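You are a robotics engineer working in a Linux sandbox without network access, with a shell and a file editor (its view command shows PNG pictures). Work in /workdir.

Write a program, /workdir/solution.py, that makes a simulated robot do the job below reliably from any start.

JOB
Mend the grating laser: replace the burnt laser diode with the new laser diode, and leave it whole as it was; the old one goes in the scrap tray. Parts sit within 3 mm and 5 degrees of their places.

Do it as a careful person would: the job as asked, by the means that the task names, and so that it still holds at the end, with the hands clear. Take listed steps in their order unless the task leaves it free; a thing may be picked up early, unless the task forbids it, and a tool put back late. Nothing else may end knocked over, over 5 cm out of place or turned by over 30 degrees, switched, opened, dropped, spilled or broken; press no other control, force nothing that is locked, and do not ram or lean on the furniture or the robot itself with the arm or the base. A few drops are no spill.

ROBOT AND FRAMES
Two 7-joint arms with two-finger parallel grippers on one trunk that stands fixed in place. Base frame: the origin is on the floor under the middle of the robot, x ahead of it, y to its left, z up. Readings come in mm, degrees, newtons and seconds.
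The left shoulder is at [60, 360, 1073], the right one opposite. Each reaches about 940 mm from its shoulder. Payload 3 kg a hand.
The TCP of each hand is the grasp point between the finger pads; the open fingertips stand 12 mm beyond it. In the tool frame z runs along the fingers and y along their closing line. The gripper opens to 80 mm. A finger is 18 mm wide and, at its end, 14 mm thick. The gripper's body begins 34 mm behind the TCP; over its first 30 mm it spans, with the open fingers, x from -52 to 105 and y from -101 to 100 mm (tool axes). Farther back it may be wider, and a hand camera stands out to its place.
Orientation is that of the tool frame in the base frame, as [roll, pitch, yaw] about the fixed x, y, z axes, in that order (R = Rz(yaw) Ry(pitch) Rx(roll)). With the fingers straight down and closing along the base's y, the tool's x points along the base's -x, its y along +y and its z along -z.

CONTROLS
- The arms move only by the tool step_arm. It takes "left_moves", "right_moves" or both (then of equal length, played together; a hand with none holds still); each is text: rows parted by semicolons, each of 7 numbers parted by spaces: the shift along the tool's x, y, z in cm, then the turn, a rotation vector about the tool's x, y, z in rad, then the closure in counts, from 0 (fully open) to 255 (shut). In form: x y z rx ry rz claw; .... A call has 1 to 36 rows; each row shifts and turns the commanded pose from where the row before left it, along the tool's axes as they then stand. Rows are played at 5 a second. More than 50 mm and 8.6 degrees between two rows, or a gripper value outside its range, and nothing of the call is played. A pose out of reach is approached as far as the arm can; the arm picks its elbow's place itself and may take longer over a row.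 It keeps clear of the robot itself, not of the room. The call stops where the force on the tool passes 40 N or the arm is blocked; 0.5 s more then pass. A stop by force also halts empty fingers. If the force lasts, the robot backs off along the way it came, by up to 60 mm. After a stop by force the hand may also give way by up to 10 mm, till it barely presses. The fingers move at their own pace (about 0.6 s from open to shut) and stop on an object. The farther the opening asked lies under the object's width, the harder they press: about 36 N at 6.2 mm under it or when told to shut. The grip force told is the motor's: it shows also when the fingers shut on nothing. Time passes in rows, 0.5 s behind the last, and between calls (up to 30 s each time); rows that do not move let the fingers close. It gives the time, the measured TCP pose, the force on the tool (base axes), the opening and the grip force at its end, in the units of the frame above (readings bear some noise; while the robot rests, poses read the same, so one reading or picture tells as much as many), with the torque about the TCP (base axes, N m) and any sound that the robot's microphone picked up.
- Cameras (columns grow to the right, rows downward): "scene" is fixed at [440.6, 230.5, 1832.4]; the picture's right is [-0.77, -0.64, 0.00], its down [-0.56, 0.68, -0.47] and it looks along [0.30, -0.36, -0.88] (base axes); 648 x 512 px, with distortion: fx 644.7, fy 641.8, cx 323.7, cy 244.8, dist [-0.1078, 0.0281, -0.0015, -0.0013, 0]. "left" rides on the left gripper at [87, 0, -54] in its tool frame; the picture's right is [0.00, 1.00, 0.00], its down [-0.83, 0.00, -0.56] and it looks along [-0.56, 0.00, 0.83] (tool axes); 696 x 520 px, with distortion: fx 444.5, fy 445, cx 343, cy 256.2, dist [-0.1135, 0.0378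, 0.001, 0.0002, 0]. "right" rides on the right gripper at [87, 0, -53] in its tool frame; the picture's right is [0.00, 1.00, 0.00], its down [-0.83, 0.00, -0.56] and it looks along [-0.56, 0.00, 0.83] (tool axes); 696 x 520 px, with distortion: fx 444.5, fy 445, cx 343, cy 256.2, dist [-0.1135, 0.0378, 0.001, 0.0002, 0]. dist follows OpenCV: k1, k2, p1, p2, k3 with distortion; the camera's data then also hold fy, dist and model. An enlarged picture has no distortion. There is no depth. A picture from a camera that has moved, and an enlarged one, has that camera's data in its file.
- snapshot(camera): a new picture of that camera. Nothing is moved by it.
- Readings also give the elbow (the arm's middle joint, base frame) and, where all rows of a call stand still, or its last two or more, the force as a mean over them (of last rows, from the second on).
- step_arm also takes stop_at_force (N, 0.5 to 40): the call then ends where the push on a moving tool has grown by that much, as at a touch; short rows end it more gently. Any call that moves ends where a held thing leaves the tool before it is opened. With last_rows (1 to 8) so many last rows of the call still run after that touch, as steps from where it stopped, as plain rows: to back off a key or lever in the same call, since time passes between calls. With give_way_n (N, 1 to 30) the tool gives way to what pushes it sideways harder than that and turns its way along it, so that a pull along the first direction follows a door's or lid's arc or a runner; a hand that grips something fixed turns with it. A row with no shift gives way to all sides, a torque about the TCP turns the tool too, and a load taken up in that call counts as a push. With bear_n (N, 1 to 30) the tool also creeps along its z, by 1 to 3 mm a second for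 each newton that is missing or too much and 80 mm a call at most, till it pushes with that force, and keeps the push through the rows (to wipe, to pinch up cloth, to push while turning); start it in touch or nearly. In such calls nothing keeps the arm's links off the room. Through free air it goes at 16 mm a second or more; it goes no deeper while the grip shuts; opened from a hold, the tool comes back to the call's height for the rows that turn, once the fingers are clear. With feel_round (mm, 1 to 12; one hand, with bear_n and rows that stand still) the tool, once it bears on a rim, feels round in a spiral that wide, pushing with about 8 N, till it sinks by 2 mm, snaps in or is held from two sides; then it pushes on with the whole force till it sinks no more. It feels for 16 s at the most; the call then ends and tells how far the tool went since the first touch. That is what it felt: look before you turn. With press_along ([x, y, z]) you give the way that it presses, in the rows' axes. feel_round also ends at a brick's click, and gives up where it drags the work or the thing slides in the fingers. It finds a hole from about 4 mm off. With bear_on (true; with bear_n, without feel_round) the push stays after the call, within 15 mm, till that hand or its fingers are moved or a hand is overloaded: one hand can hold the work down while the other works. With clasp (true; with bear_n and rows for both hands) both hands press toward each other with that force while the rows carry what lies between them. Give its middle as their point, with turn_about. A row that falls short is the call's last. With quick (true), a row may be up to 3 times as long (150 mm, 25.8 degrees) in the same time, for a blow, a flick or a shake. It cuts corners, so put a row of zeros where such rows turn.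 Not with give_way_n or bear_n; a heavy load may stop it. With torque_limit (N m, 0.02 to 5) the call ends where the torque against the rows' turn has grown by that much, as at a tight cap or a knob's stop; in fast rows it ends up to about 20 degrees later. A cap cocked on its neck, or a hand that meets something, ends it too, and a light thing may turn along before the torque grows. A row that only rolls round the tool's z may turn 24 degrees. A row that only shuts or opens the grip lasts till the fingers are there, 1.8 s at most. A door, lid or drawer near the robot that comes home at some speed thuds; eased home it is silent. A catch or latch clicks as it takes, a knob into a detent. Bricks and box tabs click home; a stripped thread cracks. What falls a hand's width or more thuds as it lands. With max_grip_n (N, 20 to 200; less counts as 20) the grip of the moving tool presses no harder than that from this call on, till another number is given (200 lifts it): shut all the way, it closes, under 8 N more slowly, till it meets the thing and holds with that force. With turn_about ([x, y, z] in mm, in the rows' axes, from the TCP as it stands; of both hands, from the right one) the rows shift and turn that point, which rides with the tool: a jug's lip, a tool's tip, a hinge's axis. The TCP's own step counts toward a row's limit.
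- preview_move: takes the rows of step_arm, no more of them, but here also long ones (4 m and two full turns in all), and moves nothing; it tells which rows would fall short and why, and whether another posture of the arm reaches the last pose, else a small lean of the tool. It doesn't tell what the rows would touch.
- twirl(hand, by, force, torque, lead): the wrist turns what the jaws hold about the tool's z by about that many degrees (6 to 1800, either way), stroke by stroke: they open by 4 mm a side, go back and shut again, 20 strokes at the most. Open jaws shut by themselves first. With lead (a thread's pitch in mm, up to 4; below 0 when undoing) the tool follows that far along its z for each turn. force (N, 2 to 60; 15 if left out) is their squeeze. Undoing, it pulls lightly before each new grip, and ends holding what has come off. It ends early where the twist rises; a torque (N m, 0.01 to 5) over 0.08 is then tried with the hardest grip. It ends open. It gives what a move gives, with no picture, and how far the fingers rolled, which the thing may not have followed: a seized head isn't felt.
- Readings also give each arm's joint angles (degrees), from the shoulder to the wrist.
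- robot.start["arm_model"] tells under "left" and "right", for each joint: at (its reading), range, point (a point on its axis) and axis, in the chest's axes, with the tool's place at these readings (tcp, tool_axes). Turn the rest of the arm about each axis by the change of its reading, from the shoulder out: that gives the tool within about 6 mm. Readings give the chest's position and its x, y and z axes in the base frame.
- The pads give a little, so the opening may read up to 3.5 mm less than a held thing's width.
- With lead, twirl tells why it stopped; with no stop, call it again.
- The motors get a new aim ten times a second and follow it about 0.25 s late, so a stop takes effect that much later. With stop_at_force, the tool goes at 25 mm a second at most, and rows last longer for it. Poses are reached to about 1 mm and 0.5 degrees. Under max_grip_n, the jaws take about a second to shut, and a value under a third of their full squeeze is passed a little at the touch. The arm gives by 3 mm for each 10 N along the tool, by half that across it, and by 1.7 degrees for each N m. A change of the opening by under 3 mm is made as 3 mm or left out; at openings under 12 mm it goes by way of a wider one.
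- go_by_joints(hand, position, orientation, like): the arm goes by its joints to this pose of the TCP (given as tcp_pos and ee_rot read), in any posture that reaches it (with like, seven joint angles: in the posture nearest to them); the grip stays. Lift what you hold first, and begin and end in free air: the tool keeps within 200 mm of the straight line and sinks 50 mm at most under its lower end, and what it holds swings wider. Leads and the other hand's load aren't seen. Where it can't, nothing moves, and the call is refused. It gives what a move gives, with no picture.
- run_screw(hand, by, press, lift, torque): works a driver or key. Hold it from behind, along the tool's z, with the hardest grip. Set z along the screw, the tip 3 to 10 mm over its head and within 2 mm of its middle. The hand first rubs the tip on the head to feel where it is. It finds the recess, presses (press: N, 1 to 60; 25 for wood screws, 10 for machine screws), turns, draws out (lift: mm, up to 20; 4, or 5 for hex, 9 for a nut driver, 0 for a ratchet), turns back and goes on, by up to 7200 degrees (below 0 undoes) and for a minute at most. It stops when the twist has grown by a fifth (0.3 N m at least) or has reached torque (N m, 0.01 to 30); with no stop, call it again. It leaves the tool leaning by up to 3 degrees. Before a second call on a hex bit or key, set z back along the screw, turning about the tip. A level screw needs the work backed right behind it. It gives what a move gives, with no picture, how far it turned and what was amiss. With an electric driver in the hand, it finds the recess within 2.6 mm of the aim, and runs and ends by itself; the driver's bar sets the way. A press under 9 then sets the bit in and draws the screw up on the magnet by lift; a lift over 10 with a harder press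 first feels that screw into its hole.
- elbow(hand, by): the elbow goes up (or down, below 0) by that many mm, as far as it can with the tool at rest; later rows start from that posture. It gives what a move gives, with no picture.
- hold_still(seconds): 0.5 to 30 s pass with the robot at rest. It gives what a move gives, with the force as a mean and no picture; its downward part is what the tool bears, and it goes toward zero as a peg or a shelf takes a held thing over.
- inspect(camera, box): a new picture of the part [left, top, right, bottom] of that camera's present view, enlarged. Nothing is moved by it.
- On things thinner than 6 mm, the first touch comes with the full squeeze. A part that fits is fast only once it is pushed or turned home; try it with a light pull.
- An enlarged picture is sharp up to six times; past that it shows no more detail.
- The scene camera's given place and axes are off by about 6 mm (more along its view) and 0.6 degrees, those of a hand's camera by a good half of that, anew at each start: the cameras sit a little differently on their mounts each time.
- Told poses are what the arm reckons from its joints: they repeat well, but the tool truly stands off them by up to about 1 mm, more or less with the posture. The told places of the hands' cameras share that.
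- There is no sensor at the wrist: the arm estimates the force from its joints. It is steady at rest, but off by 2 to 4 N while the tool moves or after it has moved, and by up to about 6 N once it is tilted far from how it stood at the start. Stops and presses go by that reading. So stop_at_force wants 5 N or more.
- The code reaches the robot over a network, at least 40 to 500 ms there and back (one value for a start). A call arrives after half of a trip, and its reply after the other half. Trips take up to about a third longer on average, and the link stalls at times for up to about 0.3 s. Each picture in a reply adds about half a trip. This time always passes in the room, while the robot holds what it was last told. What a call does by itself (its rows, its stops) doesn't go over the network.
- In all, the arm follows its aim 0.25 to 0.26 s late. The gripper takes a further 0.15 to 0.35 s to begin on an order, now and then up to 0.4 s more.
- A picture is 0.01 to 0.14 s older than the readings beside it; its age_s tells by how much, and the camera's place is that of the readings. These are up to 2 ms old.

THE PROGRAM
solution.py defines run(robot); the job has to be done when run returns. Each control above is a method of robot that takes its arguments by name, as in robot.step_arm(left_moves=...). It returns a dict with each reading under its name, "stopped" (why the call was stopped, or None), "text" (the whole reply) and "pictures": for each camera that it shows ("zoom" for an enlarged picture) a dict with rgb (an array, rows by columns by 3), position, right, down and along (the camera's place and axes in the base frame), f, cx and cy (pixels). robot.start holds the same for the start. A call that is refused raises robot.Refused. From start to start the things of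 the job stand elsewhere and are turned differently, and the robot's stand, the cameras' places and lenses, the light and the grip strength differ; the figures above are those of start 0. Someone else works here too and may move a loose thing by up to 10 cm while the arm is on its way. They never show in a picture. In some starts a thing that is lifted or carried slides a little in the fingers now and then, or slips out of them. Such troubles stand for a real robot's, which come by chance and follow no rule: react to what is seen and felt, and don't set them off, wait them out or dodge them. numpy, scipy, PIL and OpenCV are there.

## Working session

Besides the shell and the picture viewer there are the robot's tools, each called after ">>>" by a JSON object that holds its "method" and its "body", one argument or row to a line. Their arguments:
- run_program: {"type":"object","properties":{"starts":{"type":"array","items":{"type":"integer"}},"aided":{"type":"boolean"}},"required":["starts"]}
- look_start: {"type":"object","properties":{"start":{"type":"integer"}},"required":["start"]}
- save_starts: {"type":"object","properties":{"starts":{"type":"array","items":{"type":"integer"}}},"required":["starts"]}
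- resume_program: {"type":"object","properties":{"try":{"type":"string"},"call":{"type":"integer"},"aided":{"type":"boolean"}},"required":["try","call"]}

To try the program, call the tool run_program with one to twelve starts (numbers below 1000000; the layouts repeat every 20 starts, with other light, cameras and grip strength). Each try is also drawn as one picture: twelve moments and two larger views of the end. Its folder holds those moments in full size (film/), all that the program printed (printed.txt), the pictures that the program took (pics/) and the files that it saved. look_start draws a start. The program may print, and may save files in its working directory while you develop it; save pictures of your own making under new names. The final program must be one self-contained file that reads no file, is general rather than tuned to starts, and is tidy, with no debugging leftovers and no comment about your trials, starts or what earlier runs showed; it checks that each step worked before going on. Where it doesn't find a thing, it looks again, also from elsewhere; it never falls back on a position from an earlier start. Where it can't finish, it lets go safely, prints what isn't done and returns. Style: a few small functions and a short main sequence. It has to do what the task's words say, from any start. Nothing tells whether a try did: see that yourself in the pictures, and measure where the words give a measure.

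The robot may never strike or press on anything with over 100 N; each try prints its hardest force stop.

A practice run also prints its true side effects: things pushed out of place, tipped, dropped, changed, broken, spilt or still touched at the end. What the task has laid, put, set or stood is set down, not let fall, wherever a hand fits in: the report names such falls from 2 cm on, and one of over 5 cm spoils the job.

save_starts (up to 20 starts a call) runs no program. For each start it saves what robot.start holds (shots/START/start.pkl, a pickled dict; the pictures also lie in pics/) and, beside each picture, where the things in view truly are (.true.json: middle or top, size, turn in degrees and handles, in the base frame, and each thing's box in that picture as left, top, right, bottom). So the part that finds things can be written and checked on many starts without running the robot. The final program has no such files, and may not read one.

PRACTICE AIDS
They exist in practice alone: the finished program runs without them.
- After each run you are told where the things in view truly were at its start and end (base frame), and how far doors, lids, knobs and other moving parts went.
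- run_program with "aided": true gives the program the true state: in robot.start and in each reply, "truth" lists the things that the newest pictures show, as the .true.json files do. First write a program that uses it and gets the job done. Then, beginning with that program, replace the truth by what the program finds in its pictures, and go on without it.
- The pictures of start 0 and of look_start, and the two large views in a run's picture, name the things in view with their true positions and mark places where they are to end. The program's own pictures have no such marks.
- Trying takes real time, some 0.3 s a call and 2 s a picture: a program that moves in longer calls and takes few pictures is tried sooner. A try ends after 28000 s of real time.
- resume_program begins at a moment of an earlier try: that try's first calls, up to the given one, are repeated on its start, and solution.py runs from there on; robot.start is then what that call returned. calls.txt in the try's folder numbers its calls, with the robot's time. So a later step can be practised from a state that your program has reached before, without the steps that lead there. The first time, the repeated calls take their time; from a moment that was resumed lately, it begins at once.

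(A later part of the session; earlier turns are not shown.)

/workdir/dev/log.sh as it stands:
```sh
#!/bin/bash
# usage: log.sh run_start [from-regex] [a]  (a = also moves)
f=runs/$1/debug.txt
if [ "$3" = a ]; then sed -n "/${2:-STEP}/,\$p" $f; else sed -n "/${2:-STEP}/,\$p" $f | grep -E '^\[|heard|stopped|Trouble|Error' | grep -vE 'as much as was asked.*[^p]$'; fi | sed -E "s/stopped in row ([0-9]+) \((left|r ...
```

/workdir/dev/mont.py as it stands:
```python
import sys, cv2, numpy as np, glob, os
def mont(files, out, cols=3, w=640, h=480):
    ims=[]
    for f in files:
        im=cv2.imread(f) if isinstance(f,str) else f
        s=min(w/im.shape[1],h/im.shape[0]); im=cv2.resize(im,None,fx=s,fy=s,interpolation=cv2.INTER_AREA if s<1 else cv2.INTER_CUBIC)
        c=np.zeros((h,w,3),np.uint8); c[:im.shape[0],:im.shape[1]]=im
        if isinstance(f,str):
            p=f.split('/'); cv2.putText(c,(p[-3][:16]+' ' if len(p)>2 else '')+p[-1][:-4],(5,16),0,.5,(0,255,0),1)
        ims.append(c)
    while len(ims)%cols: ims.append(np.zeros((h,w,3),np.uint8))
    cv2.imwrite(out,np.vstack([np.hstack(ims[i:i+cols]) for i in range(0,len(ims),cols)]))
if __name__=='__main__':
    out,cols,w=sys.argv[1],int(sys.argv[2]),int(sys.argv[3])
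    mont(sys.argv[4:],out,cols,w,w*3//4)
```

>>> {"method": "run_program", "body": {
  "starts": [109,110,111,112,113,114,115,116,117,119,138,122],
  "aided": true
}}

```text
start 109: the program ran to its end; ended at 467 s after 196 calls; force stops 0; side effects: none; picture: runs/032_start109/film.png
truly, at the start (base frame, mm): grating laser middle [775.0, 12.0, 895.0], turned -94.0 degrees; laser hood middle [774.0, 12.0, 932.0], turned -94.0 degrees; new laser diode middle [700.0, 155.0, 878.0], turned 37.0 degrees; ecdl scrap top [621.0, -12.0, 874.0], turned -165.0 degrees; ball driver middle [647.0, 313.0, 881.0], turned 80.0 degrees; diode holder middle [590.0, 118.0, 879.0], turned -90.0 degrees; white lint-free cloth middle [732.0, -198.0, 871.0], its own corners [[615.0, -329.0, 874.0], [854.0, -317.0, 871.0], [844.0, -75.0, 871.0], [605.0, -87.0, 871.0]], 100% lying open; scrap tray middle [621.0, -12.0, 881.0], turned -165.0 degrees; laser leaflet middle [962.0, -71.0, 1003.0], turned -91.0 degrees
truly, at the end (base frame, mm): grating laser middle [775.0, 12.0, 895.0], turned -94.0 degrees; laser hood middle [774.0, 12.0, 932.0], turned -94.0 degrees; new laser diode middle [778.0, 42.0, 924.0], turned 101.0 degrees; burnt laser diode middle [623.0, -13.0, 882.0], turned 154.0 degrees; ecdl scrap top [621.0, -12.0, 874.0], turned -165.0 degrees; white lint-free cloth middle [732.0, -198.0, 871.0], its own corners [[615.0, -329.0, 874.0], [854.0, -317.0, 871.0], [844.0, -75.0, 871.0], [605.0, -87.0, 871.0]], 100% lying open; scrap tray middle [621.0, -12.0, 881.0], turned -165.0 degrees; ball driver middle [647.0, 313.0, 881.0], turned 80.0 degrees
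truly, parts that move: top tool cabinet drawer slides from 0 (shut) to 445 (open) mm: 0 at the start, 0 to 0 on the way, 0 at the end; second tool cabinet drawer slides from 0 (shut) to 445 (open) mm: 0 at the start, 0 to 0 on the way, 0 at the end; top optics cabinet drawer slides from 0 (shut) to 445 (open) mm: 0 at the start, 0 to 0 on the way, 0 at the end; second optics cabinet drawer slides from 0 (shut) to 445 (open) mm: 0 at the start, 0 to 0 on the way, 0 at the end; third tool cabinet drawer slides from 0 (shut) to 445 (open) mm: 0 at the start, 0 to 0 on the way, 0 at the end
fit_new_diode: the fingers missed the new diode
The laser is mended.

start 110: the program ran to its end; ended at 695 s after 333 calls; force stops 1, the hardest at 40 N; side effects: none; picture: runs/032_start110/film.png
truly, at the start (base frame, mm): grating laser middle [756.0, 15.0, 895.0], turned -147.0 degrees; laser hood middle [755.0, 17.0, 932.0], turned -147.0 degrees; new laser diode middle [670.0, 145.0, 878.0], turned 97.0 degrees; ecdl scrap top [591.0, 15.0, 874.0], turned -90.0 degrees; ball driver middle [647.0, 313.0, 881.0], turned 80.0 degrees; diode holder middle [615.0, 122.0, 879.0], turned -90.0 degrees; white lint-free cloth middle [732.0, -198.0, 871.0], its own corners [[615.0, -329.0, 874.0], [854.0, -317.0, 871.0], [844.0, -75.0, 871.0], [605.0, -87.0, 871.0]], 100% lying open; scrap tray middle [591.0, 15.0, 881.0], turned -90.0 degrees; cap middle [970.0, 300.0, 999.0], turned 0.0 degrees; lab bottle middle [970.0, 300.0, 938.0], turned 0.0 degrees; top optics cabinet drawer middle [732.0, 500.0, 744.0], slid to 0.0 (shut 0.0, open 445.0)
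truly, at the end (base frame, mm): grating laser middle [569.0, -158.0, 895.0], turned -84.0 degrees; laser hood middle [735.0, -215.0, 909.0], turned -128.0 degrees; new laser diode middle [566.0, -130.0, 925.0], turned 141.0 degrees; burnt laser diode middle [597.0, 16.0, 882.0], turned 96.0 degrees; ecdl scrap top [591.0, 15.0, 874.0], turned -90.0 degrees; ball driver middle [647.0, 313.0, 881.0], turned 80.0 degrees; diode holder middle [615.0, 122.0, 879.0], turned -90.0 degrees; scrap tray middle [591.0, 15.0, 881.0], turned -90.0 degrees
truly, parts that move: top optics cabinet drawer slides from 0 (shut) to 445 (open) mm: 0 at the start, 0 to 0 on the way, 0 at the end; top tool cabinet drawer slides from 0 (shut) to 445 (open) mm: 0 at the start, 0 to 0 on the way, 0 at the end; second tool cabinet drawer slides from 0 (shut) to 445 (open) mm: 0 at the start, 0 to 0 on the way, 0 at the end; second optics cabinet drawer slides from 0 (shut) to 445 (open) mm: 0 at the start, 0 to 0 on the way, 0 at the end
fit_new_diode: the new diode does not go in
fit_new_diode: the new diode does not go in
fit_new_diode: the new diode is not home
fit_new_diode: the right hand did not get through: stopped in row 21 (right hand): the force on the tool passed its limit at 40 N (the readings are fr
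fit_new_diode: the new diode is nowhere to be seen
fit_new_diode: the fingers missed the new diode
Not done: fitting the new diode, putting the hood back

start 111: the program ran to its end; ended at 312 s after 170 calls; force stops 1, the hardest at 40 N; side effects: none; picture: runs/032_start111/film.png
truly, at the start (base frame, mm): grating laser middle [766.0, 10.0, 895.0], turned -97.0 degrees; laser hood middle [765.0, 10.0, 932.0], turned -97.0 degrees; new laser diode middle [656.0, 16.0, 878.0], turned -22.0 degrees; ecdl scrap top [573.0, 30.0, 874.0], turned 140.0 degrees; ball driver middle [647.0, 313.0, 881.0], turned 80.0 degrees; diode holder middle [590.0, 118.0, 879.0], turned -90.0 degrees; scrap tray middle [573.0, 30.0, 881.0], turned 140.0 degrees; white lint-free cloth middle [732.0, -198.0, 871.0], its own corners [[615.0, -329.0, 874.0], [854.0, -317.0, 871.0], [844.0, -75.0, 871.0], [605.0, -87.0, 871.0]], 100% lying open
truly, at the end (base frame, mm): grating laser middle [766.0, 10.0, 895.0], turned -97.0 degrees; laser hood middle [765.0, 9.0, 932.0], turned -97.0 degrees; new laser diode middle [770.0, 39.0, 926.0], turned 140.0 degrees; burnt laser diode middle [572.0, 30.0, 882.0], turned -177.0 degrees; ecdl scrap top [573.0, 30.0, 874.0], turned 140.0 degrees; white lint-free cloth middle [732.0, -198.0, 871.0], its own corners [[615.0, -329.0, 874.0], [854.0, -317.0, 871.0], [844.0, -75.0, 871.0], [605.0, -87.0, 871.0]], 100% lying open; scrap tray middle [573.0, 30.0, 881.0], turned 140.0 degrees; ball driver middle [647.0, 313.0, 881.0], turned 80.0 degrees
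truly, parts that move: top tool cabinet drawer slides from 0 (shut) to 445 (open) mm: 0 at the start, 0 to 0 on the way, 0 at the end; second tool cabinet drawer slides from 0 (shut) to 445 (open) mm: 0 at the start, 0 to 0 on the way, 0 at the end; third tool cabinet drawer slides from 0 (shut) to 445 (open) mm: 0 at the start, 0 to 0 on the way, 0 at the end
The laser is mended.

start 112: the program ran to its end; ended at 297 s after 153 calls; force stops 0; side effects: none; picture: runs/032_start112/film.png
truly, at the start (base frame, mm): grating laser middle [756.0, -47.0, 895.0], turned -75.0 degrees; laser hood middle [755.0, -47.0, 932.0], turned -75.0 degrees; new laser diode middle [656.0, -93.0, 878.0], turned 153.0 degrees; ecdl scrap top [591.0, -85.0, 874.0], turned -90.0 degrees; ball driver middle [647.0, 213.0, 881.0], turned 80.0 degrees; scrap tray middle [591.0, -85.0, 881.0], turned -90.0 degrees; diode holder middle [590.0, 18.0, 879.0], turned -90.0 degrees; white lint-free cloth middle [732.0, -298.0, 871.0], its own corners [[615.0, -429.0, 874.0], [854.0, -417.0, 871.0], [844.0, -175.0, 871.0], [605.0, -187.0, 871.0]], 100% lying open
truly, at the end (base frame, mm): grating laser middle [756.0, -47.0, 895.0], turned -74.0 degrees; laser hood middle [755.0, -48.0, 932.0], turned -74.0 degrees; new laser diode middle [747.0, -19.0, 924.0], turned -147.0 degrees; burnt laser diode middle [599.0, -87.0, 882.0], turned 96.0 degrees; ecdl scrap top [591.0, -83.0, 874.0], turned -90.0 degrees; scrap tray middle [591.0, -83.0, 881.0], turned -90.0 degrees; white lint-free cloth middle [732.0, -298.0, 871.0], its own corners [[615.0, -429.0, 874.0], [854.0, -417.0, 871.0], [844.0, -175.0, 871.0], [605.0, -187.0, 871.0]], 100% lying open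; diode holder middle [590.0, 18.0, 879.0], turned -90.0 degrees
truly, parts that move: top tool cabinet drawer slides from 0 (shut) to 445 (open) mm: 0 at the start, 0 to 0 on the way, 0 at the end; second tool cabinet drawer slides from 0 (shut) to 445 (open) mm: 0 at the start, 0 to 0 on the way, 0 at the end; third tool cabinet drawer slides from 0 (shut) to 445 (open) mm: 0 at the start, 0 to 0 on the way, 0 at the end
The laser is mended.

start 113: the program ran to its end; ended at 430 s after 196 calls; force stops 0; side effects: none; picture: runs/032_start113/film.png
truly, at the start (base frame, mm): grating laser middle [761.0, 71.0, 895.0], turned -90.0 degrees; laser hood middle [760.0, 71.0, 932.0], turned -90.0 degrees; new laser diode middle [615.0, 124.0, 878.0], turned -37.0 degrees; ecdl scrap top [635.0, 49.0, 874.0], turned -174.0 degrees; white lint-free cloth middle [732.0, -148.0, 871.0], its own corners [[615.0, -279.0, 874.0], [854.0, -267.0, 871.0], [844.0, -25.0, 871.0], [605.0, -37.0, 871.0]], 100% lying open; diode holder middle [583.0, 151.0, 879.0], turned -70.0 degrees; ball driver middle [647.0, 363.0, 881.0], turned 80.0 degrees; scrap tray middle [635.0, 49.0, 881.0], turned -174.0 degrees; top tool cabinet drawer middle [732.0, -90.0, 744.0], slid to 0.0 (shut 0.0, open 445.0)
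truly, at the end (base frame, mm): grating laser middle [761.0, 71.0, 895.0], turned -90.0 degrees; laser hood middle [775.0, -139.0, 909.0], turned -89.0 degrees; new laser diode middle [670.0, -49.0, 888.0], turned -104.0 degrees; burnt laser diode middle [632.0, 52.0, 882.0], turned -35.0 degrees; ecdl scrap top [635.0, 49.0, 874.0], turned -174.0 degrees; ball driver middle [647.0, 363.0, 881.0], turned 80.0 degrees; white lint-free cloth middle [730.0, -149.0, 871.0], its own corners [[616.0, -280.0, 874.0], [854.0, -266.0, 871.0], [839.0, -24.0, 871.0], [602.0, -44.0, 871.0]], 100% lying open; scrap tray middle [635.0, 49.0, 881.0], turned -174.0 degrees
truly, parts that move: top tool cabinet drawer slides from 0 (shut) to 445 (open) mm: 0 at the start, 0 to 0 on the way, 0 at the end; second tool cabinet drawer slides from 0 (shut) to 445 (open) mm: 0 at the start, 0 to 0 on the way, 0 at the end; third tool cabinet drawer slides from 0 (shut) to 445 (open) mm: 0 at the start, 0 to 0 on the way, 0 at the end
fit_new_diode: the new diode left the fingers
fit_new_diode: the new diode is out of reach
fit_new_diode: the new diode is out of reach
fit_new_diode: the new diode is out of reach
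fit_new_diode: the new diode is out of reach
fit_new_diode: the new diode is out of reach
Not done: fitting the new diode, putting the hood back

start 114: the program ran to its end; ended at 313 s after 173 calls; force stops 0; side effects: none; picture: runs/032_start114/film.png
truly, at the start (base frame, mm): grating laser middle [759.0, -26.0, 895.0], turned -58.0 degrees; laser hood middle [757.0, -27.0, 932.0], turned -58.0 degrees; new laser diode middle [658.0, 96.0, 878.0], turned -83.0 degrees; ecdl scrap top [570.0, -26.0, 874.0], turned 31.0 degrees; ball driver middle [647.0, 263.0, 881.0], turned 80.0 degrees; diode holder middle [590.0, 68.0, 879.0], turned -90.0 degrees; scrap tray middle [570.0, -26.0, 881.0], turned 31.0 degrees; white lint-free cloth middle [732.0, -248.0, 871.0], its own corners [[615.0, -379.0, 874.0], [854.0, -367.0, 871.0], [844.0, -125.0, 871.0], [605.0, -137.0, 871.0]], 100% lying open
truly, at the end (base frame, mm): grating laser middle [759.0, -26.0, 895.0], turned -58.0 degrees; laser hood middle [757.0, -27.0, 932.0], turned -58.0 degrees; new laser diode middle [743.0, 0.0, 924.0], turned 81.0 degrees; burnt laser diode middle [567.0, -22.0, 882.0], turned 25.0 degrees; ecdl scrap top [570.0, -26.0, 874.0], turned 31.0 degrees; white lint-free cloth middle [732.0, -248.0, 871.0], its own corners [[615.0, -379.0, 874.0], [854.0, -367.0, 871.0], [844.0, -125.0, 871.0], [605.0, -137.0, 871.0]], 100% lying open; scrap tray middle [570.0, -26.0, 881.0], turned 31.0 degrees
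truly, parts that move: top tool cabinet drawer slides from 0 (shut) to 445 (open) mm: 0 at the start, 0 to 0 on the way, 0 at the end; second tool cabinet drawer slides from 0 (shut) to 445 (open) mm: 0 at the start, 0 to 0 on the way, 0 at the end; top optics cabinet drawer slides from 0 (shut) to 445 (open) mm: 0 at the start, 0 to 0 on the way, 0 at the end; second optics cabinet drawer slides from 0 (shut) to 445 (open) mm: 0 at the start, 0 to 0 on the way, 0 at the end
The laser is mended.

start 115: the program ran to its end; ended at 359 s after 168 calls; force stops 0; side effects: none; picture: runs/032_start115/film.png
truly, at the start (base frame, mm): grating laser middle [777.0, -90.0, 895.0], turned -87.0 degrees; laser hood middle [776.0, -90.0, 932.0], turned -87.0 degrees; new laser diode middle [692.0, 1.0, 878.0], turned 115.0 degrees; ecdl scrap top [629.0, -94.0, 874.0], turned -49.0 degrees; ball driver middle [647.0, 213.0, 881.0], turned 80.0 degrees; diode holder middle [638.0, 13.0, 879.0], turned -84.0 degrees; scrap tray middle [629.0, -94.0, 881.0], turned -49.0 degrees; cap middle [970.0, 200.0, 999.0], turned 0.0 degrees; lab bottle middle [970.0, 200.0, 938.0], turned 0.0 degrees; white lint-free cloth middle [732.0, -298.0, 871.0], its own corners [[615.0, -429.0, 874.0], [854.0, -417.0, 871.0], [844.0, -175.0, 871.0], [605.0, -187.0, 871.0]], 100% lying open
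truly, at the end (base frame, mm): grating laser middle [778.0, -90.0, 895.0], turned -87.0 degrees; laser hood middle [776.0, -90.0, 932.0], turned -87.0 degrees; new laser diode middle [776.0, -60.0, 924.0], turned 93.0 degrees; burnt laser diode middle [631.0, -87.0, 882.0], turned -55.0 degrees; ecdl scrap top [629.0, -94.0, 874.0], turned -49.0 degrees; white lint-free cloth middle [732.0, -298.0, 871.0], its own corners [[615.0, -429.0, 874.0], [854.0, -417.0, 871.0], [844.0, -175.0, 871.0], [605.0, -187.0, 871.0]], 100% lying open; scrap tray middle [629.0, -94.0, 881.0], turned -49.0 degrees
truly, parts that move: top tool cabinet drawer slides from 0 (shut) to 445 (open) mm: 0 at the start, 0 to 0 on the way, 0 at the end; second tool cabinet drawer slides from 0 (shut) to 445 (open) mm: 0 at the start, 0 to 0 on the way, 0 at the end; top optics cabinet drawer slides from 0 (shut) to 445 (open) mm: 0 at the start, 0 to 0 on the way, 0 at the end; second optics cabinet drawer slides from 0 (shut) to 445 (open) mm: 0 at the start, 0 to 0 on the way, 0 at the end
The laser is mended.

start 116: the program ran to its end; ended at 321 s after 166 calls; force stops 0; side effects: none; picture: runs/032_start116/film.png
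truly, at the start (base frame, mm): grating laser middle [731.0, -49.0, 895.0], turned -93.0 degrees; laser hood middle [730.0, -49.0, 932.0], turned -93.0 degrees; new laser diode middle [691.0, 86.0, 878.0], turned 140.0 degrees; ecdl scrap top [591.0, -35.0, 874.0], turned -90.0 degrees; ball driver middle [647.0, 263.0, 881.0], turned 80.0 degrees; white lint-free cloth middle [732.0, -248.0, 871.0], its own corners [[615.0, -379.0, 874.0], [854.0, -367.0, 871.0], [844.0, -125.0, 871.0], [605.0, -137.0, 871.0]], 100% lying open; scrap tray middle [591.0, -35.0, 881.0], turned -90.0 degrees; diode holder middle [590.0, 68.0, 879.0], turned -90.0 degrees; cap middle [970.0, 250.0, 999.0], turned 0.0 degrees; lab bottle middle [970.0, 250.0, 938.0], turned 0.0 degrees; top tool cabinet drawer middle [732.0, -190.0, 744.0], slid to 0.0 (shut 0.0, open 445.0); top optics cabinet drawer middle [732.0, 450.0, 744.0], slid to 0.0 (shut 0.0, open 445.0)
truly, at the end (base frame, mm): grating laser middle [731.0, -49.0, 895.0], turned -93.0 degrees; laser hood middle [730.0, -49.0, 932.0], turned -93.0 degrees; new laser diode middle [733.0, -19.0, 924.0], turned 94.0 degrees; burnt laser diode middle [596.0, -36.0, 882.0], turned 95.0 degrees; ecdl scrap top [591.0, -35.0, 874.0], turned -90.0 degrees; white lint-free cloth middle [732.0, -248.0, 871.0], its own corners [[615.0, -379.0, 874.0], [854.0, -367.0, 871.0], [844.0, -125.0, 871.0], [605.0, -137.0, 871.0]], 100% lying open; scrap tray middle [591.0, -35.0, 881.0], turned -90.0 degrees
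truly, parts that move: top tool cabinet drawer slides from 0 (shut) to 445 (open) mm: 0 at the start, 0 to 0 on the way, 0 at the end; top optics cabinet drawer slides from 0 (shut) to 445 (open) mm: 0 at the start, 0 to 0 on the way, 0 at the end; second tool cabinet drawer slides from 0 (shut) to 445 (open) mm: 0 at the start, 0 to 0 on the way, 0 at the end; second optics cabinet drawer slides from 0 (shut) to 445 (open) mm: 0 at the start, 0 to 0 on the way, 0 at the end
The laser is mended.

start 117: the program ran to its end; ended at 359 s after 193 calls; force stops 0; side effects: ecdl holder was pushed out of place; picture: runs/032_start117/film.png
truly, at the start (base frame, mm): grating laser middle [752.0, -14.0, 895.0], turned -99.0 degrees; laser hood middle [751.0, -14.0, 932.0], turned -99.0 degrees; new laser diode middle [567.0, 44.0, 878.0], turned 23.0 degrees; ecdl scrap top [591.0, -35.0, 874.0], turned -90.0 degrees; ball driver middle [647.0, 263.0, 881.0], turned 80.0 degrees; diode holder middle [609.0, 67.0, 879.0], turned -92.0 degrees; white lint-free cloth middle [732.0, -248.0, 871.0], its own corners [[615.0, -379.0, 874.0], [854.0, -367.0, 871.0], [844.0, -125.0, 871.0], [605.0, -137.0, 871.0]], 100% lying open; scrap tray middle [591.0, -35.0, 881.0], turned -90.0 degrees; cap middle [970.0, 250.0, 999.0], turned 0.0 degrees; top optics cabinet drawer middle [732.0, 450.0, 744.0], slid to 0.0 (shut 0.0, open 445.0); lab bottle middle [970.0, 250.0, 938.0], turned 0.0 degrees
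truly, at the end (base frame, mm): grating laser middle [753.0, -14.0, 895.0], turned -99.0 degrees; laser hood middle [751.0, -13.0, 932.0], turned -99.0 degrees; new laser diode middle [757.0, 15.0, 924.0], turned 114.0 degrees; burnt laser diode middle [596.0, -39.0, 882.0], turned 96.0 degrees; ecdl scrap top [591.0, -35.0, 874.0], turned -90.0 degrees; scrap tray middle [591.0, -35.0, 881.0], turned -90.0 degrees; white lint-free cloth middle [732.0, -248.0, 871.0], its own corners [[615.0, -379.0, 874.0], [854.0, -367.0, 871.0], [844.0, -125.0, 871.0], [605.0, -137.0, 871.0]], 100% lying open
truly, parts that move: top optics cabinet drawer slides from 0 (shut) to 445 (open) mm: 0 at the start, 0 to 0 on the way, 0 at the end; top tool cabinet drawer slides from 0 (shut) to 445 (open) mm: 0 at the start, 0 to 0 on the way, 0 at the end; second tool cabinet drawer slides from 0 (shut) to 445 (open) mm: 0 at the start, 0 to 0 on the way, 0 at the end; second optics cabinet drawer slides from 0 (shut) to 445 (open) mm: 0 at the start, 0 to 0 on the way, 0 at the end
open_laser: the hood left the fingers
The laser is mended.

start 119: the program ran to its end; ended at 343 s after 195 calls; force stops 1, the hardest at 40 N; side effects: none; picture: runs/032_start119/film.png
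truly, at the start (base frame, mm): grating laser middle [769.0, 84.0, 895.0], turned -90.0 degrees; laser hood middle [767.0, 85.0, 932.0], turned -90.0 degrees; new laser diode middle [657.0, 166.0, 878.0], turned -102.0 degrees; ecdl scrap top [581.0, 82.0, 874.0], turned 170.0 degrees; white lint-free cloth middle [732.0, -148.0, 871.0], its own corners [[615.0, -279.0, 874.0], [854.0, -267.0, 871.0], [844.0, -25.0, 871.0], [605.0, -37.0, 871.0]], 100% lying open; ball driver middle [647.0, 363.0, 881.0], turned 80.0 degrees; diode holder middle [590.0, 168.0, 879.0], turned -90.0 degrees; scrap tray middle [581.0, 82.0, 881.0], turned 170.0 degrees; laser leaflet middle [980.0, -48.0, 1003.0], turned -89.0 degrees; cap middle [970.0, 350.0, 999.0], turned 0.0 degrees; top tool cabinet drawer middle [732.0, -90.0, 744.0], slid to 0.0 (shut 0.0, open 445.0); lab bottle middle [970.0, 350.0, 938.0], turned 0.0 degrees
truly, at the end (base frame, mm): grating laser middle [769.0, 84.0, 895.0], turned -90.0 degrees; laser hood middle [768.0, 84.0, 932.0], turned -89.0 degrees; new laser diode middle [769.0, 114.0, 924.0], turned -9.0 degrees; burnt laser diode middle [609.0, 85.0, 882.0], turned -5.0 degrees; ecdl scrap top [580.0, 82.0, 874.0], turned 170.0 degrees; ball driver middle [647.0, 363.0, 881.0], turned 80.0 degrees; white lint-free cloth middle [732.0, -148.0, 871.0], its own corners [[615.0, -279.0, 874.0], [854.0, -267.0, 871.0], [844.0, -25.0, 871.0], [605.0, -37.0, 871.0]], 100% lying open; scrap tray middle [580.0, 82.0, 881.0], turned 170.0 degrees
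truly, parts that move: top tool cabinet drawer slides from 0 (shut) to 445 (open) mm: 0 at the start, 0 to 0 on the way, 0 at the end; second tool cabinet drawer slides from 0 (shut) to 445 (open) mm: 0 at the start, 0 to 0 on the way, 0 at the end; top optics cabinet drawer slides from 0 (shut) to 445 (open) mm: 0 at the start, 0 to 0 on the way, 0 at the end; third tool cabinet drawer slides from 0 (shut) to 445 (open) mm: 0 at the start, 0 to 0 on the way, 0 at the end
fit_new_diode: the new diode left the fingers
The laser is mended.

start 138: the program ran to its end; ended at 314 s after 172 calls; force stops 0; side effects: none; picture: runs/032_start138/film.png
truly, at the start (base frame, mm): grating laser middle [795.0, -117.0, 895.0], turned -144.0 degrees; laser hood middle [794.0, -116.0, 932.0], turned -144.0 degrees; new laser diode middle [641.0, -77.0, 878.0], turned 119.0 degrees; ecdl scrap top [640.0, -163.0, 874.0], turned 84.0 degrees; ball driver middle [697.0, 163.0, 881.0], turned 80.0 degrees; scrap tray middle [640.0, -163.0, 881.0], turned 84.0 degrees; diode holder middle [640.0, -32.0, 879.0], turned -90.0 degrees; cap middle [1020.0, 150.0, 999.0], turned 0.0 degrees; white lint-free cloth middle [782.0, -348.0, 871.0], its own corners [[665.0, -479.0, 874.0], [904.0, -467.0, 871.0], [894.0, -225.0, 871.0], [655.0, -237.0, 871.0]], 100% lying open; lab bottle middle [1020.0, 150.0, 938.0], turned 0.0 degrees
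truly, at the end (base frame, mm): grating laser middle [795.0, -117.0, 895.0], turned -144.0 degrees; laser hood middle [794.0, -116.0, 932.0], turned -145.0 degrees; new laser diode middle [820.0, -100.0, 924.0], turned 127.0 degrees; burnt laser diode middle [645.0, -167.0, 882.0], turned 90.0 degrees; ecdl scrap top [640.0, -163.0, 874.0], turned 84.0 degrees; scrap tray middle [640.0, -163.0, 881.0], turned 84.0 degrees; white lint-free cloth middle [782.0, -348.0, 871.0], its own corners [[665.0, -479.0, 874.0], [904.0, -467.0, 871.0], [894.0, -225.0, 871.0], [655.0, -237.0, 871.0]], 100% lying open
truly, parts that move: top tool cabinet drawer slides from 0 (shut) to 445 (open) mm: 0 at the start, 0 to 0 on the way, 0 at the end; second tool cabinet drawer slides from 0 (shut) to 445 (open) mm: 0 at the start, 0 to 0 on the way, 0 at the end; third tool cabinet drawer slides from 0 (shut) to 445 (open) mm: 0 at the start, 0 to 0 on the way, 0 at the end
The laser is mended.

start 122: the program ran to its end; ended at 325 s after 163 calls; force stops 0; side effects: none; picture: runs/032_start122/film.png
truly, at the start (base frame, mm): grating laser middle [765.0, -111.0, 895.0], turned -121.0 degrees; laser hood middle [764.0, -111.0, 932.0], turned -121.0 degrees; new laser diode middle [675.0, -48.0, 878.0], turned -6.0 degrees; ecdl scrap top [591.0, -135.0, 874.0], turned -90.0 degrees; ball driver middle [647.0, 163.0, 881.0], turned 80.0 degrees; diode holder middle [590.0, -32.0, 879.0], turned -90.0 degrees; scrap tray middle [591.0, -135.0, 881.0], turned -90.0 degrees; cap middle [970.0, 150.0, 999.0], turned 0.0 degrees; white lint-free cloth middle [732.0, -348.0, 871.0], its own corners [[615.0, -479.0, 874.0], [854.0, -467.0, 871.0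], [844.0, -225.0, 871.0], [605.0, -237.0, 871.0]], 100% lying open; lab bottle middle [970.0, 150.0, 938.0], turned 0.0 degrees
truly, at the end (base frame, mm): grating laser middle [765.0, -111.0, 895.0], turned -121.0 degrees; laser hood middle [763.0, -111.0, 932.0], turned -121.0 degrees; new laser diode middle [781.0, -86.0, 924.0], turned 121.0 degrees; burnt laser diode middle [596.0, -135.0, 882.0], turned 96.0 degrees; ecdl scrap top [591.0, -135.0, 874.0], turned -90.0 degrees; scrap tray middle [591.0, -135.0, 881.0], turned -90.0 degrees; white lint-free cloth middle [732.0, -348.0, 871.0], its own corners [[615.0, -479.0, 874.0], [854.0, -467.0, 871.0], [844.0, -225.0, 871.0], [605.0, -237.0, 871.0]], 100% lying open
truly, parts that move: top tool cabinet drawer slides from 0 (shut) to 445 (open) mm: 0 at the start, 0 to 0 on the way, 0 at the end; second tool cabinet drawer slides from 0 (shut) to 445 (open) mm: 0 at the start, 0 to 0 on the way, 0 at the end; top optics cabinet drawer slides from 0 (shut) to 445 (open) mm: 0 at the start, 0 to 0 on the way, 0 at the end
The laser is mended.
```

```bash
cd /workdir && W=210 dev/log.sh 032_start110 "STEP fit_new" | head -90
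```

```text
[87] STEP fit_new_diode 0 
[87] in socket new diode [27.7 -153.4 -50.1] 
[92] look right laser 0.92 0.78 [756.9 16.7 867.6] yaw -147.4 ERR [0.9 1.7 -2.4] ty -147.0 s24
[94] look right new diode 0.50 0.80 [674.7 146.3 877.6] yaw 6.2 z [0.994, 0.109, -0.0] ERR [-0.3 0.8 -0.4] ty 97.0 tilt 90 s25
[95] look right diode holder 0.60 0.83 [613.7 122.7 870.3] yaw 89.1 ERR [-1.3 0.7 0.3] ty -90.0 s26
[99] look left new diode 0.92 0.92 [674.4 146.5 877.9] yaw 7.0 z [0.992, 0.122, -0.0] ERR [-0.5 0.9 -0.1] ty 97.0 tilt 90 s27
[100] look left diode holder 0.99 0.96 [613.7 123.1 869.8] yaw 89.9 ERR [-1.3 1.1 -0.2] ty -90.0 s28
[101] way new diode left 11.3 [674.4 146.5 882.4 7. -0. 0. ] 25 715 
[104] look left new diode 0.92 0.84 [674.1 145.7 878. ] yaw 7.1 z [0.992, 0.124, -0.0] ERR [-0.9 0.1 -0. ] ty 97.0 tilt 90 s29
[104] look left diode holder 1.00 1.00 [613. 122.2 870.6] yaw 89.8 ERR [-2. 0.2 0.6] ty -90.0 s30
[105] way new diode left 13.4 [674.1 145.7 882.5 7.1 -0. 0. ] 25 708 
[109] take new diode short 0.0 width 15.0 
[110] carry new diode 13.4 [565.1 254.4 883. -96. -0. 0. ] 
[113] grip new diode 0.91 [-0.4 -0.1 1.6] yaw -0.0 z [-0.015, 0.004, 1.0] ERR [-0.4 -0.4 0.5] ty -6.0 tilt 90 s31
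[115] lay new diode short -0.1 
[118] way new diode left 8.9 [564.8 249.8 885.7 -95.9 -40. 0. ] 25 7 
[122] look left new diode 0.92 0.97 [568. 254.5 878.7] yaw -95.9 z [-0.102, -0.995, 0.0] ERR [0.5 -0.5 0.7] ty -6.0 tilt 90 s32
[123] way new diode left 11.1 [567.5 249.6 886.2 -95.9 -40. 0. ] 25 8 
[127] take new diode short -0.2 width 14.8 
[127] in socket new diode [61.2 -302.1 -47.5] 
[128] carry new diode 13.0 [780.4 39.8 930.9 -75.4 50. 0. ] 
[131] grip new diode 0.70 [0.5 -0. -0.4] yaw 0.0 z [0.005, 0.011, 1.0] ERR [0. 0.6 0.5] ty 55.0 s33
[133] look left laser 0.48 0.46 [755.2 11.2 866.6] yaw -149.3 ERR [-0.8 -3.8 -3.4] ty -147.0 s34
[135] sink new diode short 13.6 [0.3 -0.1 13.6 0. 0. -0.3] 
[137] TROUBLE the new diode does not go in 
[138] carry new diode 12.8 [563.5 249.3 886.1 -108.6 -39.7 -0. ] 
[141] grip new diode 0.85 [0.9 -0.1 0.9] yaw 0.0 z [0.012, -0.0, 1.0] ERR [-0.1 -1.1 -0.6] ty -19.0 tilt 90 s35
[143] lay new diode short -0.7 
[147] STEP fit_new_diode 1 
[147] in socket new diode [69.9 -306.3 -47.7] 
[150] look right laser 0.92 0.79 [757.7 17.8 866.3] yaw -147.4 ERR [1.7 2.8 -3.7] ty -147.0 s36
[152] look right new diode 0.57 0.97 [564.3 262. 876.4] yaw -108.7 z [-0.32, -0.947, 0.0] ERR [-0.1 5.7 -1.6] ty -18.0 tilt 90 s37
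[153] way new diode left 8.6 [562.7 257.3 883.8 -108.7 -40. -0. ] 25 2 
[157] look left new diode 0.93 0.98 [563.9 255.4 878.2] yaw -108.2 z [-0.312, -0.95, 0.0] ERR [-0.5 -0.9 0.2] ty -18.0 tilt 90 s38
[158] way new diode left 11.5 [562.4 250.6 885.6 -108.2 -40. -0. ] 25 4 
[162] take new diode short -0.4 width 14.8 
[162] in socket new diode [65.4 -304.5 -46.8] 
[163] carry new diode 13.0 [781.2 41. 930. -75.4 50. 0. ] 
[166] grip new diode 0.72 [-0.2 0.1 -0.3] yaw 0.0 z [0.006, 0.011, 1.0] ERR [-0.4 0.8 0.6] ty 62.0 tilt 1 s39
[168] look left laser 0.48 0.45 [755.3 11.2 866.5] yaw -149.3 ERR [-0.7 -3.8 -3.5] ty -147.0 s40
[170] sink new diode short 13.2 [0.4 0. 13.2 -0.1 0.1 -0.2] 
[172] TROUBLE the new diode does not go in 
[173] carry new diode 12.8 [563.3 249.1 885.4 -108.6 -39.7 0. ] 
[176] grip new diode 0.77 [0.5 0.2 0.9] yaw 0.0 z [0.0, 0.005, 1.0] ERR [-0.8 -0.8 0.4] ty -16.0 tilt 88 s41
[178] lay new diode short 0.3 
[182] STEP fit_new_diode 2 
[182] in socket new diode [68.9 -305.5 -46.6] 
[185] look right laser 0.95 0.78 [757.5 17.5 866.7] yaw -147.4 ERR [1.5 2.5 -3.3] ty -147.0 s42
[187] look right new diode 0.57 0.98 [562.3 261.2 876.9] yaw -108.7 z [-0.321, -0.947, 0.0] ERR [-0.1 5. -1.1] ty -19.0 tilt 90 s43
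[188] way new diode left 9.0 [560.7 256.5 884.4 -108.7 -40. 0. ] 25 2 
[192] look left new diode 0.91 0.99 [562. 255.6 878. ] yaw -108.2 z [-0.313, -0.95, 0.0] ERR [-0.4 -0.7 -0. ] ty -19.0 tilt 90 s44
[193] way new diode left 11.5 [560.4 250.8 885.5 -108.2 -40. 0. ] 25 4 
[197] take new diode short 0.4 width 15.0 
[197] in socket new diode [66.6 -305.9 -47.4] 
[198] carry new diode 13.0 [780.7 41.4 929.7 -75.4 50. 0. ] 
[201] grip new diode 0.67 [-0.6 0.1 -0.7] yaw -0.0 z [-0.0, 0.006, 1.0] ERR [-0.6 0.4 -0.3] ty 94.0 s45
[203] look left laser 0.64 0.67 [755.7 15.5 869. ] yaw -147.0 ERR [-0.3 0.5 -1. ] ty -147.0 s46
[205] sink new diode short 7.6 [0.3 -0.3 7.6 0.1 0.3 0. ] 
 <206> l t 423.8 n 8 [779.8 38.9 937.6] [-179.7 50.7 104.1] F [-1.1 2.8 0.7] w 15.0 J [14 43 7 83 63 42 -104] {'bear_n': 10, 'feel_round': 4} stopped in row 8 (left hand): it sank and bears again, or is held fr
[207] felt [0.8 0.1 4.9 -0.5 0.8 -0.8] 
 <209> l t 430.1 n 8 [779.4 39.1 932.4] [179. 50.9 104. ] F [-3.5 2.1 25.6] w 15.0 J [13 44 7 84 64 40 -105] {'bear_n': 27} heard: snap
[209] pushed True [0.5 0.2 -0.3 -0.6 0.9 0.5] 
[214] look left new diode 0.68 0.64 [781.1 32.1 928.3] yaw -68.4 ERR [-0.9 1.1 -0.7] ty 93.0 tilt 2 s47
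[215] look left laser 0.51 0.49 [755.5 10.6 866.1] yaw -149.5 ERR [-0.5 -4.4 -3.9] ty -147.0 s48
[215] in socket new diode [-2.9 -5.6 3.5] 
[215] TROUBLE the new diode is not home 
[217] STEP fit_new_diode 3 
[217] in socket new diode [-2.9 -5.6 3.5] 
[220] look right laser 0.87 0.71 [758.6 18.2 865.7] yaw -147.4 ERR [2.6 3.2 -4.3] ty -147.0 s49
[222] look right new diode 0.38 0.72 [785.6 34.6 923.8] yaw -147.8 ERR [3.6 3.6 -5.2] ty 93.0 tilt 2 s50
[223] look right laser 0.87 0.71 [758.9 18.4 865.4] yaw -147.4 ERR [2.9 3.4 -4.6] ty -147.0 s51
[224] way new diode left 10.5 [780. 39.3 928.8 -39.8 44. 0. ] 25 67 
[228] look left new diode 0.58 0.48 [780.1 32.1 925.7] yaw -148.0 ERR [-1.9 1.1 -3.3] ty 93.0 tilt 2 s52
[228] look left laser 0.75 0.76 [754.7 16.3 869.3] yaw -147.0 ERR [-1.3 1.3 -0.7] ty -147.0 s53
[231] look left new diode 0.74 0.60 [782. 31.5 927. ] yaw -145.6 ERR [0. 0.5 -2. ] ty 93.0 tilt 2 s54
[232] look left laser 0.68 0.66 [755.7 16.3 868.9] yaw -147.0 ERR [-0.3 1.3 -1.1] ty -147.0 s55
[234] PREVIEW right hand would fall short: row 19, 20, 21, 22, 23, 24, 25, 26, 27, 28, 29 (row 19: the arm would meet the other arm; short by 25.0 mm and 5.0 degrees; another posture of the arm reaches the last
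[234] way new diode right 6.1 [776.3 35.9 934. 142.4 -64. -0. ] 25 288 
[240] look right new diode 0.64 0.67 [781.5 31.3 930.1] yaw -146.4 ERR [-0.5 0.3 1.1] ty 93.0 tilt 2 s56
[241] look right laser 0.65 0.57 [756.2 16. 869.7] yaw -147.7 ERR [0.2 1. -0.3] ty -147.0 s57
[242] way new diode right 11.3 [775.8 35.8 930.1 141.6 -64. -0. ] 25 456 
[246] take new diode short -0.4 width 14.8 
[247] carry new diode 12.7 [564.8 -135.6 885.5 132. 26. -0. ] 
 <248> r t 519.9 n 21 [569.2 -135.5 940.5] [178.8 24.8 -48.1] F [1.2 -0.8 -5. ] w 15.0 J [-11 19 30 116 15 59 -122] stopped in row 21 (right hand): the force on the tool passed its limit at 40 N (the readings a
[248] TROUBLE the right hand did not get through: stopped in row 21 (right hand): the force on the tool passed its limit at 40 N (the readings are from after the stop); the commanded pose is now the measured on
[254] STEP fit_new_diode 4 
[254] in socket new diode [268.7 28. 15.4] 
[255] look right laser NOT SEEN s58
[256] look right laser 0.70 0.68 [567.2 -157.4 869. ] yaw -84.5 ERR [-1.8 0.6 -1. ] ty -84.0 s59
[258] look right new diode 0.34 0.25 [565.7 -132.1 943. ] yaw 137.0 z [-0.731, 0.682, -0.0] ERR [3.3 -8.5 18. ] ty 142.0 tilt 4 s60
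```

```bash
cd /workdir && P=runs/032_start110 && python3 dev/mont.py /tmp/m.png 3 520 $P/shot034.jpg $P/shot046.jpg $P/shot048.jpg $P/shot053.jpg $P/shot047.jpg $P/shot057.jpg; W=230 dev/log.sh 032_start111 "STEP fit_new" a | cut -c1-215 | sed -n '/carry new/,/STEP close/p' | tail -32
```

```text
[117] way new diode left 11.6 [541.7 -95.4 887. -96.2 -40. -0. ] 25 10 
 <118> l t 217.3 n 1 [545.1 -97.4 946.4] [-179.8 -40.1 83.3] F [-0.8 1.8 -0.5] w 25.0 J [60 49 -14 65 -18 95 -45] 
 <119> l t 218.8 n 4 [541.9 -95.5 910.9] [-179.8 -40.1 83.9] F [-1.5 1.4 -1.4] w 25.0 J [60 51 -13 67 -18 92 -43] 
 <120> l t 221.4 n 10 [541.5 -95.2 887.8] [179.9 -40. 83.8] F [0.1 1.5 -0.5] w 25.0 J [60 52 -13 68 -18 89 -42] sf7 
 <121> l t 222.5 n 1 [541.4 -95.1 887.4] [179.9 -40. 83.8] F [0.1 1.5 -0.9] w 14.8 J [60 52 -13 68 -18 89 -42] 
[121] take new diode short 0.8 width 14.8 
[121] in socket new diode [157.8 -212.8 -48.2] 
 <122> l t 224.1 n 5 [541.7 -94.8 907.2] [179.9 -40. 83.8] F [-1.6 2. -2.3] w 14.8 J [60 51 -13 68 -18 91 -43] 
[122] carry new diode 13.1 [768.4 47.9 932.4 -60.8 50. 0. ] 
 <123> l t 229.0 n 21 [768.2 47.1 978.2] [180. 50.1 119. ] F [0.2 -0.5 -4.4] w 14.8 J [8 35 18 94 62 24 -94] 
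[125] grip new diode 0.81 [-0.5 0.1 -1.5] yaw -0.0 z [-0.01, -0.005, 1.0] ERR [-1.1 0.6 -1. ] ty 140.0 s33
[127] look left laser 0.70 0.62 [765. 10. 868.8] yaw -97.1 ERR [-1. -0. -1.2] ty -97.0 s34
 <128> l t 234.0 n 4 [764.9 46.1 949. ] [-179.7 49.6 119.2] F [2. 0.9 -1.6] w 14.8 J [7 38 19 94 63 22 -97] 
 <129> l t 236.1 n 9 [765.4 45.7 939.8] [-179.3 49.2 119.5] F [2.4 -0.1 -5.1] w 14.9 J [8 39 18 94 64 23 -98] sf6 TOUCH7 
[129] sink new diode short 6.0 [0.3 -0.5 6. 0.2 -0.3 -0.3] 
 <130> l t 237.4 n 3 [765.2 45.9 939.8] [-179.7 49.7 119.2] F [3.3 -3.1 -5.6] w 14.9 J [8 39 18 94 65 22 -99] 
 <131> l t 239.6 n 8 [765.4 45.6 932.8] [179.7 50.7 118.7] F [-3.9 -4.3 23.7] w 14.8 J [7 40 20 93 67 22 -102] {'bear_n': 27} 
[131] pushed False [0.3 -0.6 -1. -0.6 1.2 0.7] 
 <132> l t 240.9 n 3 [765.4 45.6 932.5] [-180. 49.4 118.7] F [1.9 -6.9 22.5] w 14.6 J [8 40 18 93 65 22 -99] 
 <133> l t 242.1 n 8 [765.2 45.9 930.8] [-179.9 49.4 118.7] F [1.7 -2.4 -0.3] w 14.8 J [8 40 18 93 65 22 -100] {'bear_n': 27} stopped in row 3 (left hand): the force on the tool passed its limit at 40 N (the reading
[133] pushed False [0.1 -0.3 -3. -0.6 -0.1 0.3] 
 <134> l t 243.3 n 3 [765.2 45.8 930.9] [-179.9 49.3 119.1] F [-0.2 0.8 0.5] w 14.8 J [8 40 18 93 65 22 -99] 
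 <135> l t 245.6 n 8 [765.1 46. 930.8] [179.9 50. 119. ] F [-6.4 1.7 26.8] w 14.8 J [7 40 19 93 66 21 -100] {'bear_n': 27} 
[135] pushed False [-0. -0.2 -3. -0.3 0.5 0.5] 
 <136> l t 247.8 n 8 [765.2 45.8 930.9] [-179.8 49.4 119.2] F [-0.2 0.6 0.4] w 14.6 J [8 40 19 93 65 22 -99] {'bear_n': 2} 
 <137> l t 249.5 n 7 [765.3 45.8 930.9] [-179.7 49.3 119.3] F [-1.8 2.3 -2.2] w 14.6 J [8 40 18 93 65 22 -99] sf8 TOUCH5 
 <138> l t 251.6 n 1 [765.4 45.9 931. ] [-179.8 49.4 119.2] F [3.3 0. -0.1] w 23.6 J [8 40 19 93 65 22 -99] 
 <139> l t 253.6 n 7 [766.4 45.4 976.3] [-179.8 49.4 119.2] F [2.1 0.1 -2. ] w 23.6 J [9 35 17 94 61 24 -93] 
[141] look left new diode 0.77 0.69 [769. 39.6 930.3] yaw -58.9 ERR [-1. 0.6 -0.7] ty 140.0 tilt 3 s35
[142] look left laser 0.61 0.54 [765. 10.3 869.1] yaw -97.1 ERR [-1. 0.3 -0.9] ty -97.0 s36
[142] in socket new diode [0.4 0.3 2.5] 
[142] STEP close_laser 0 
```

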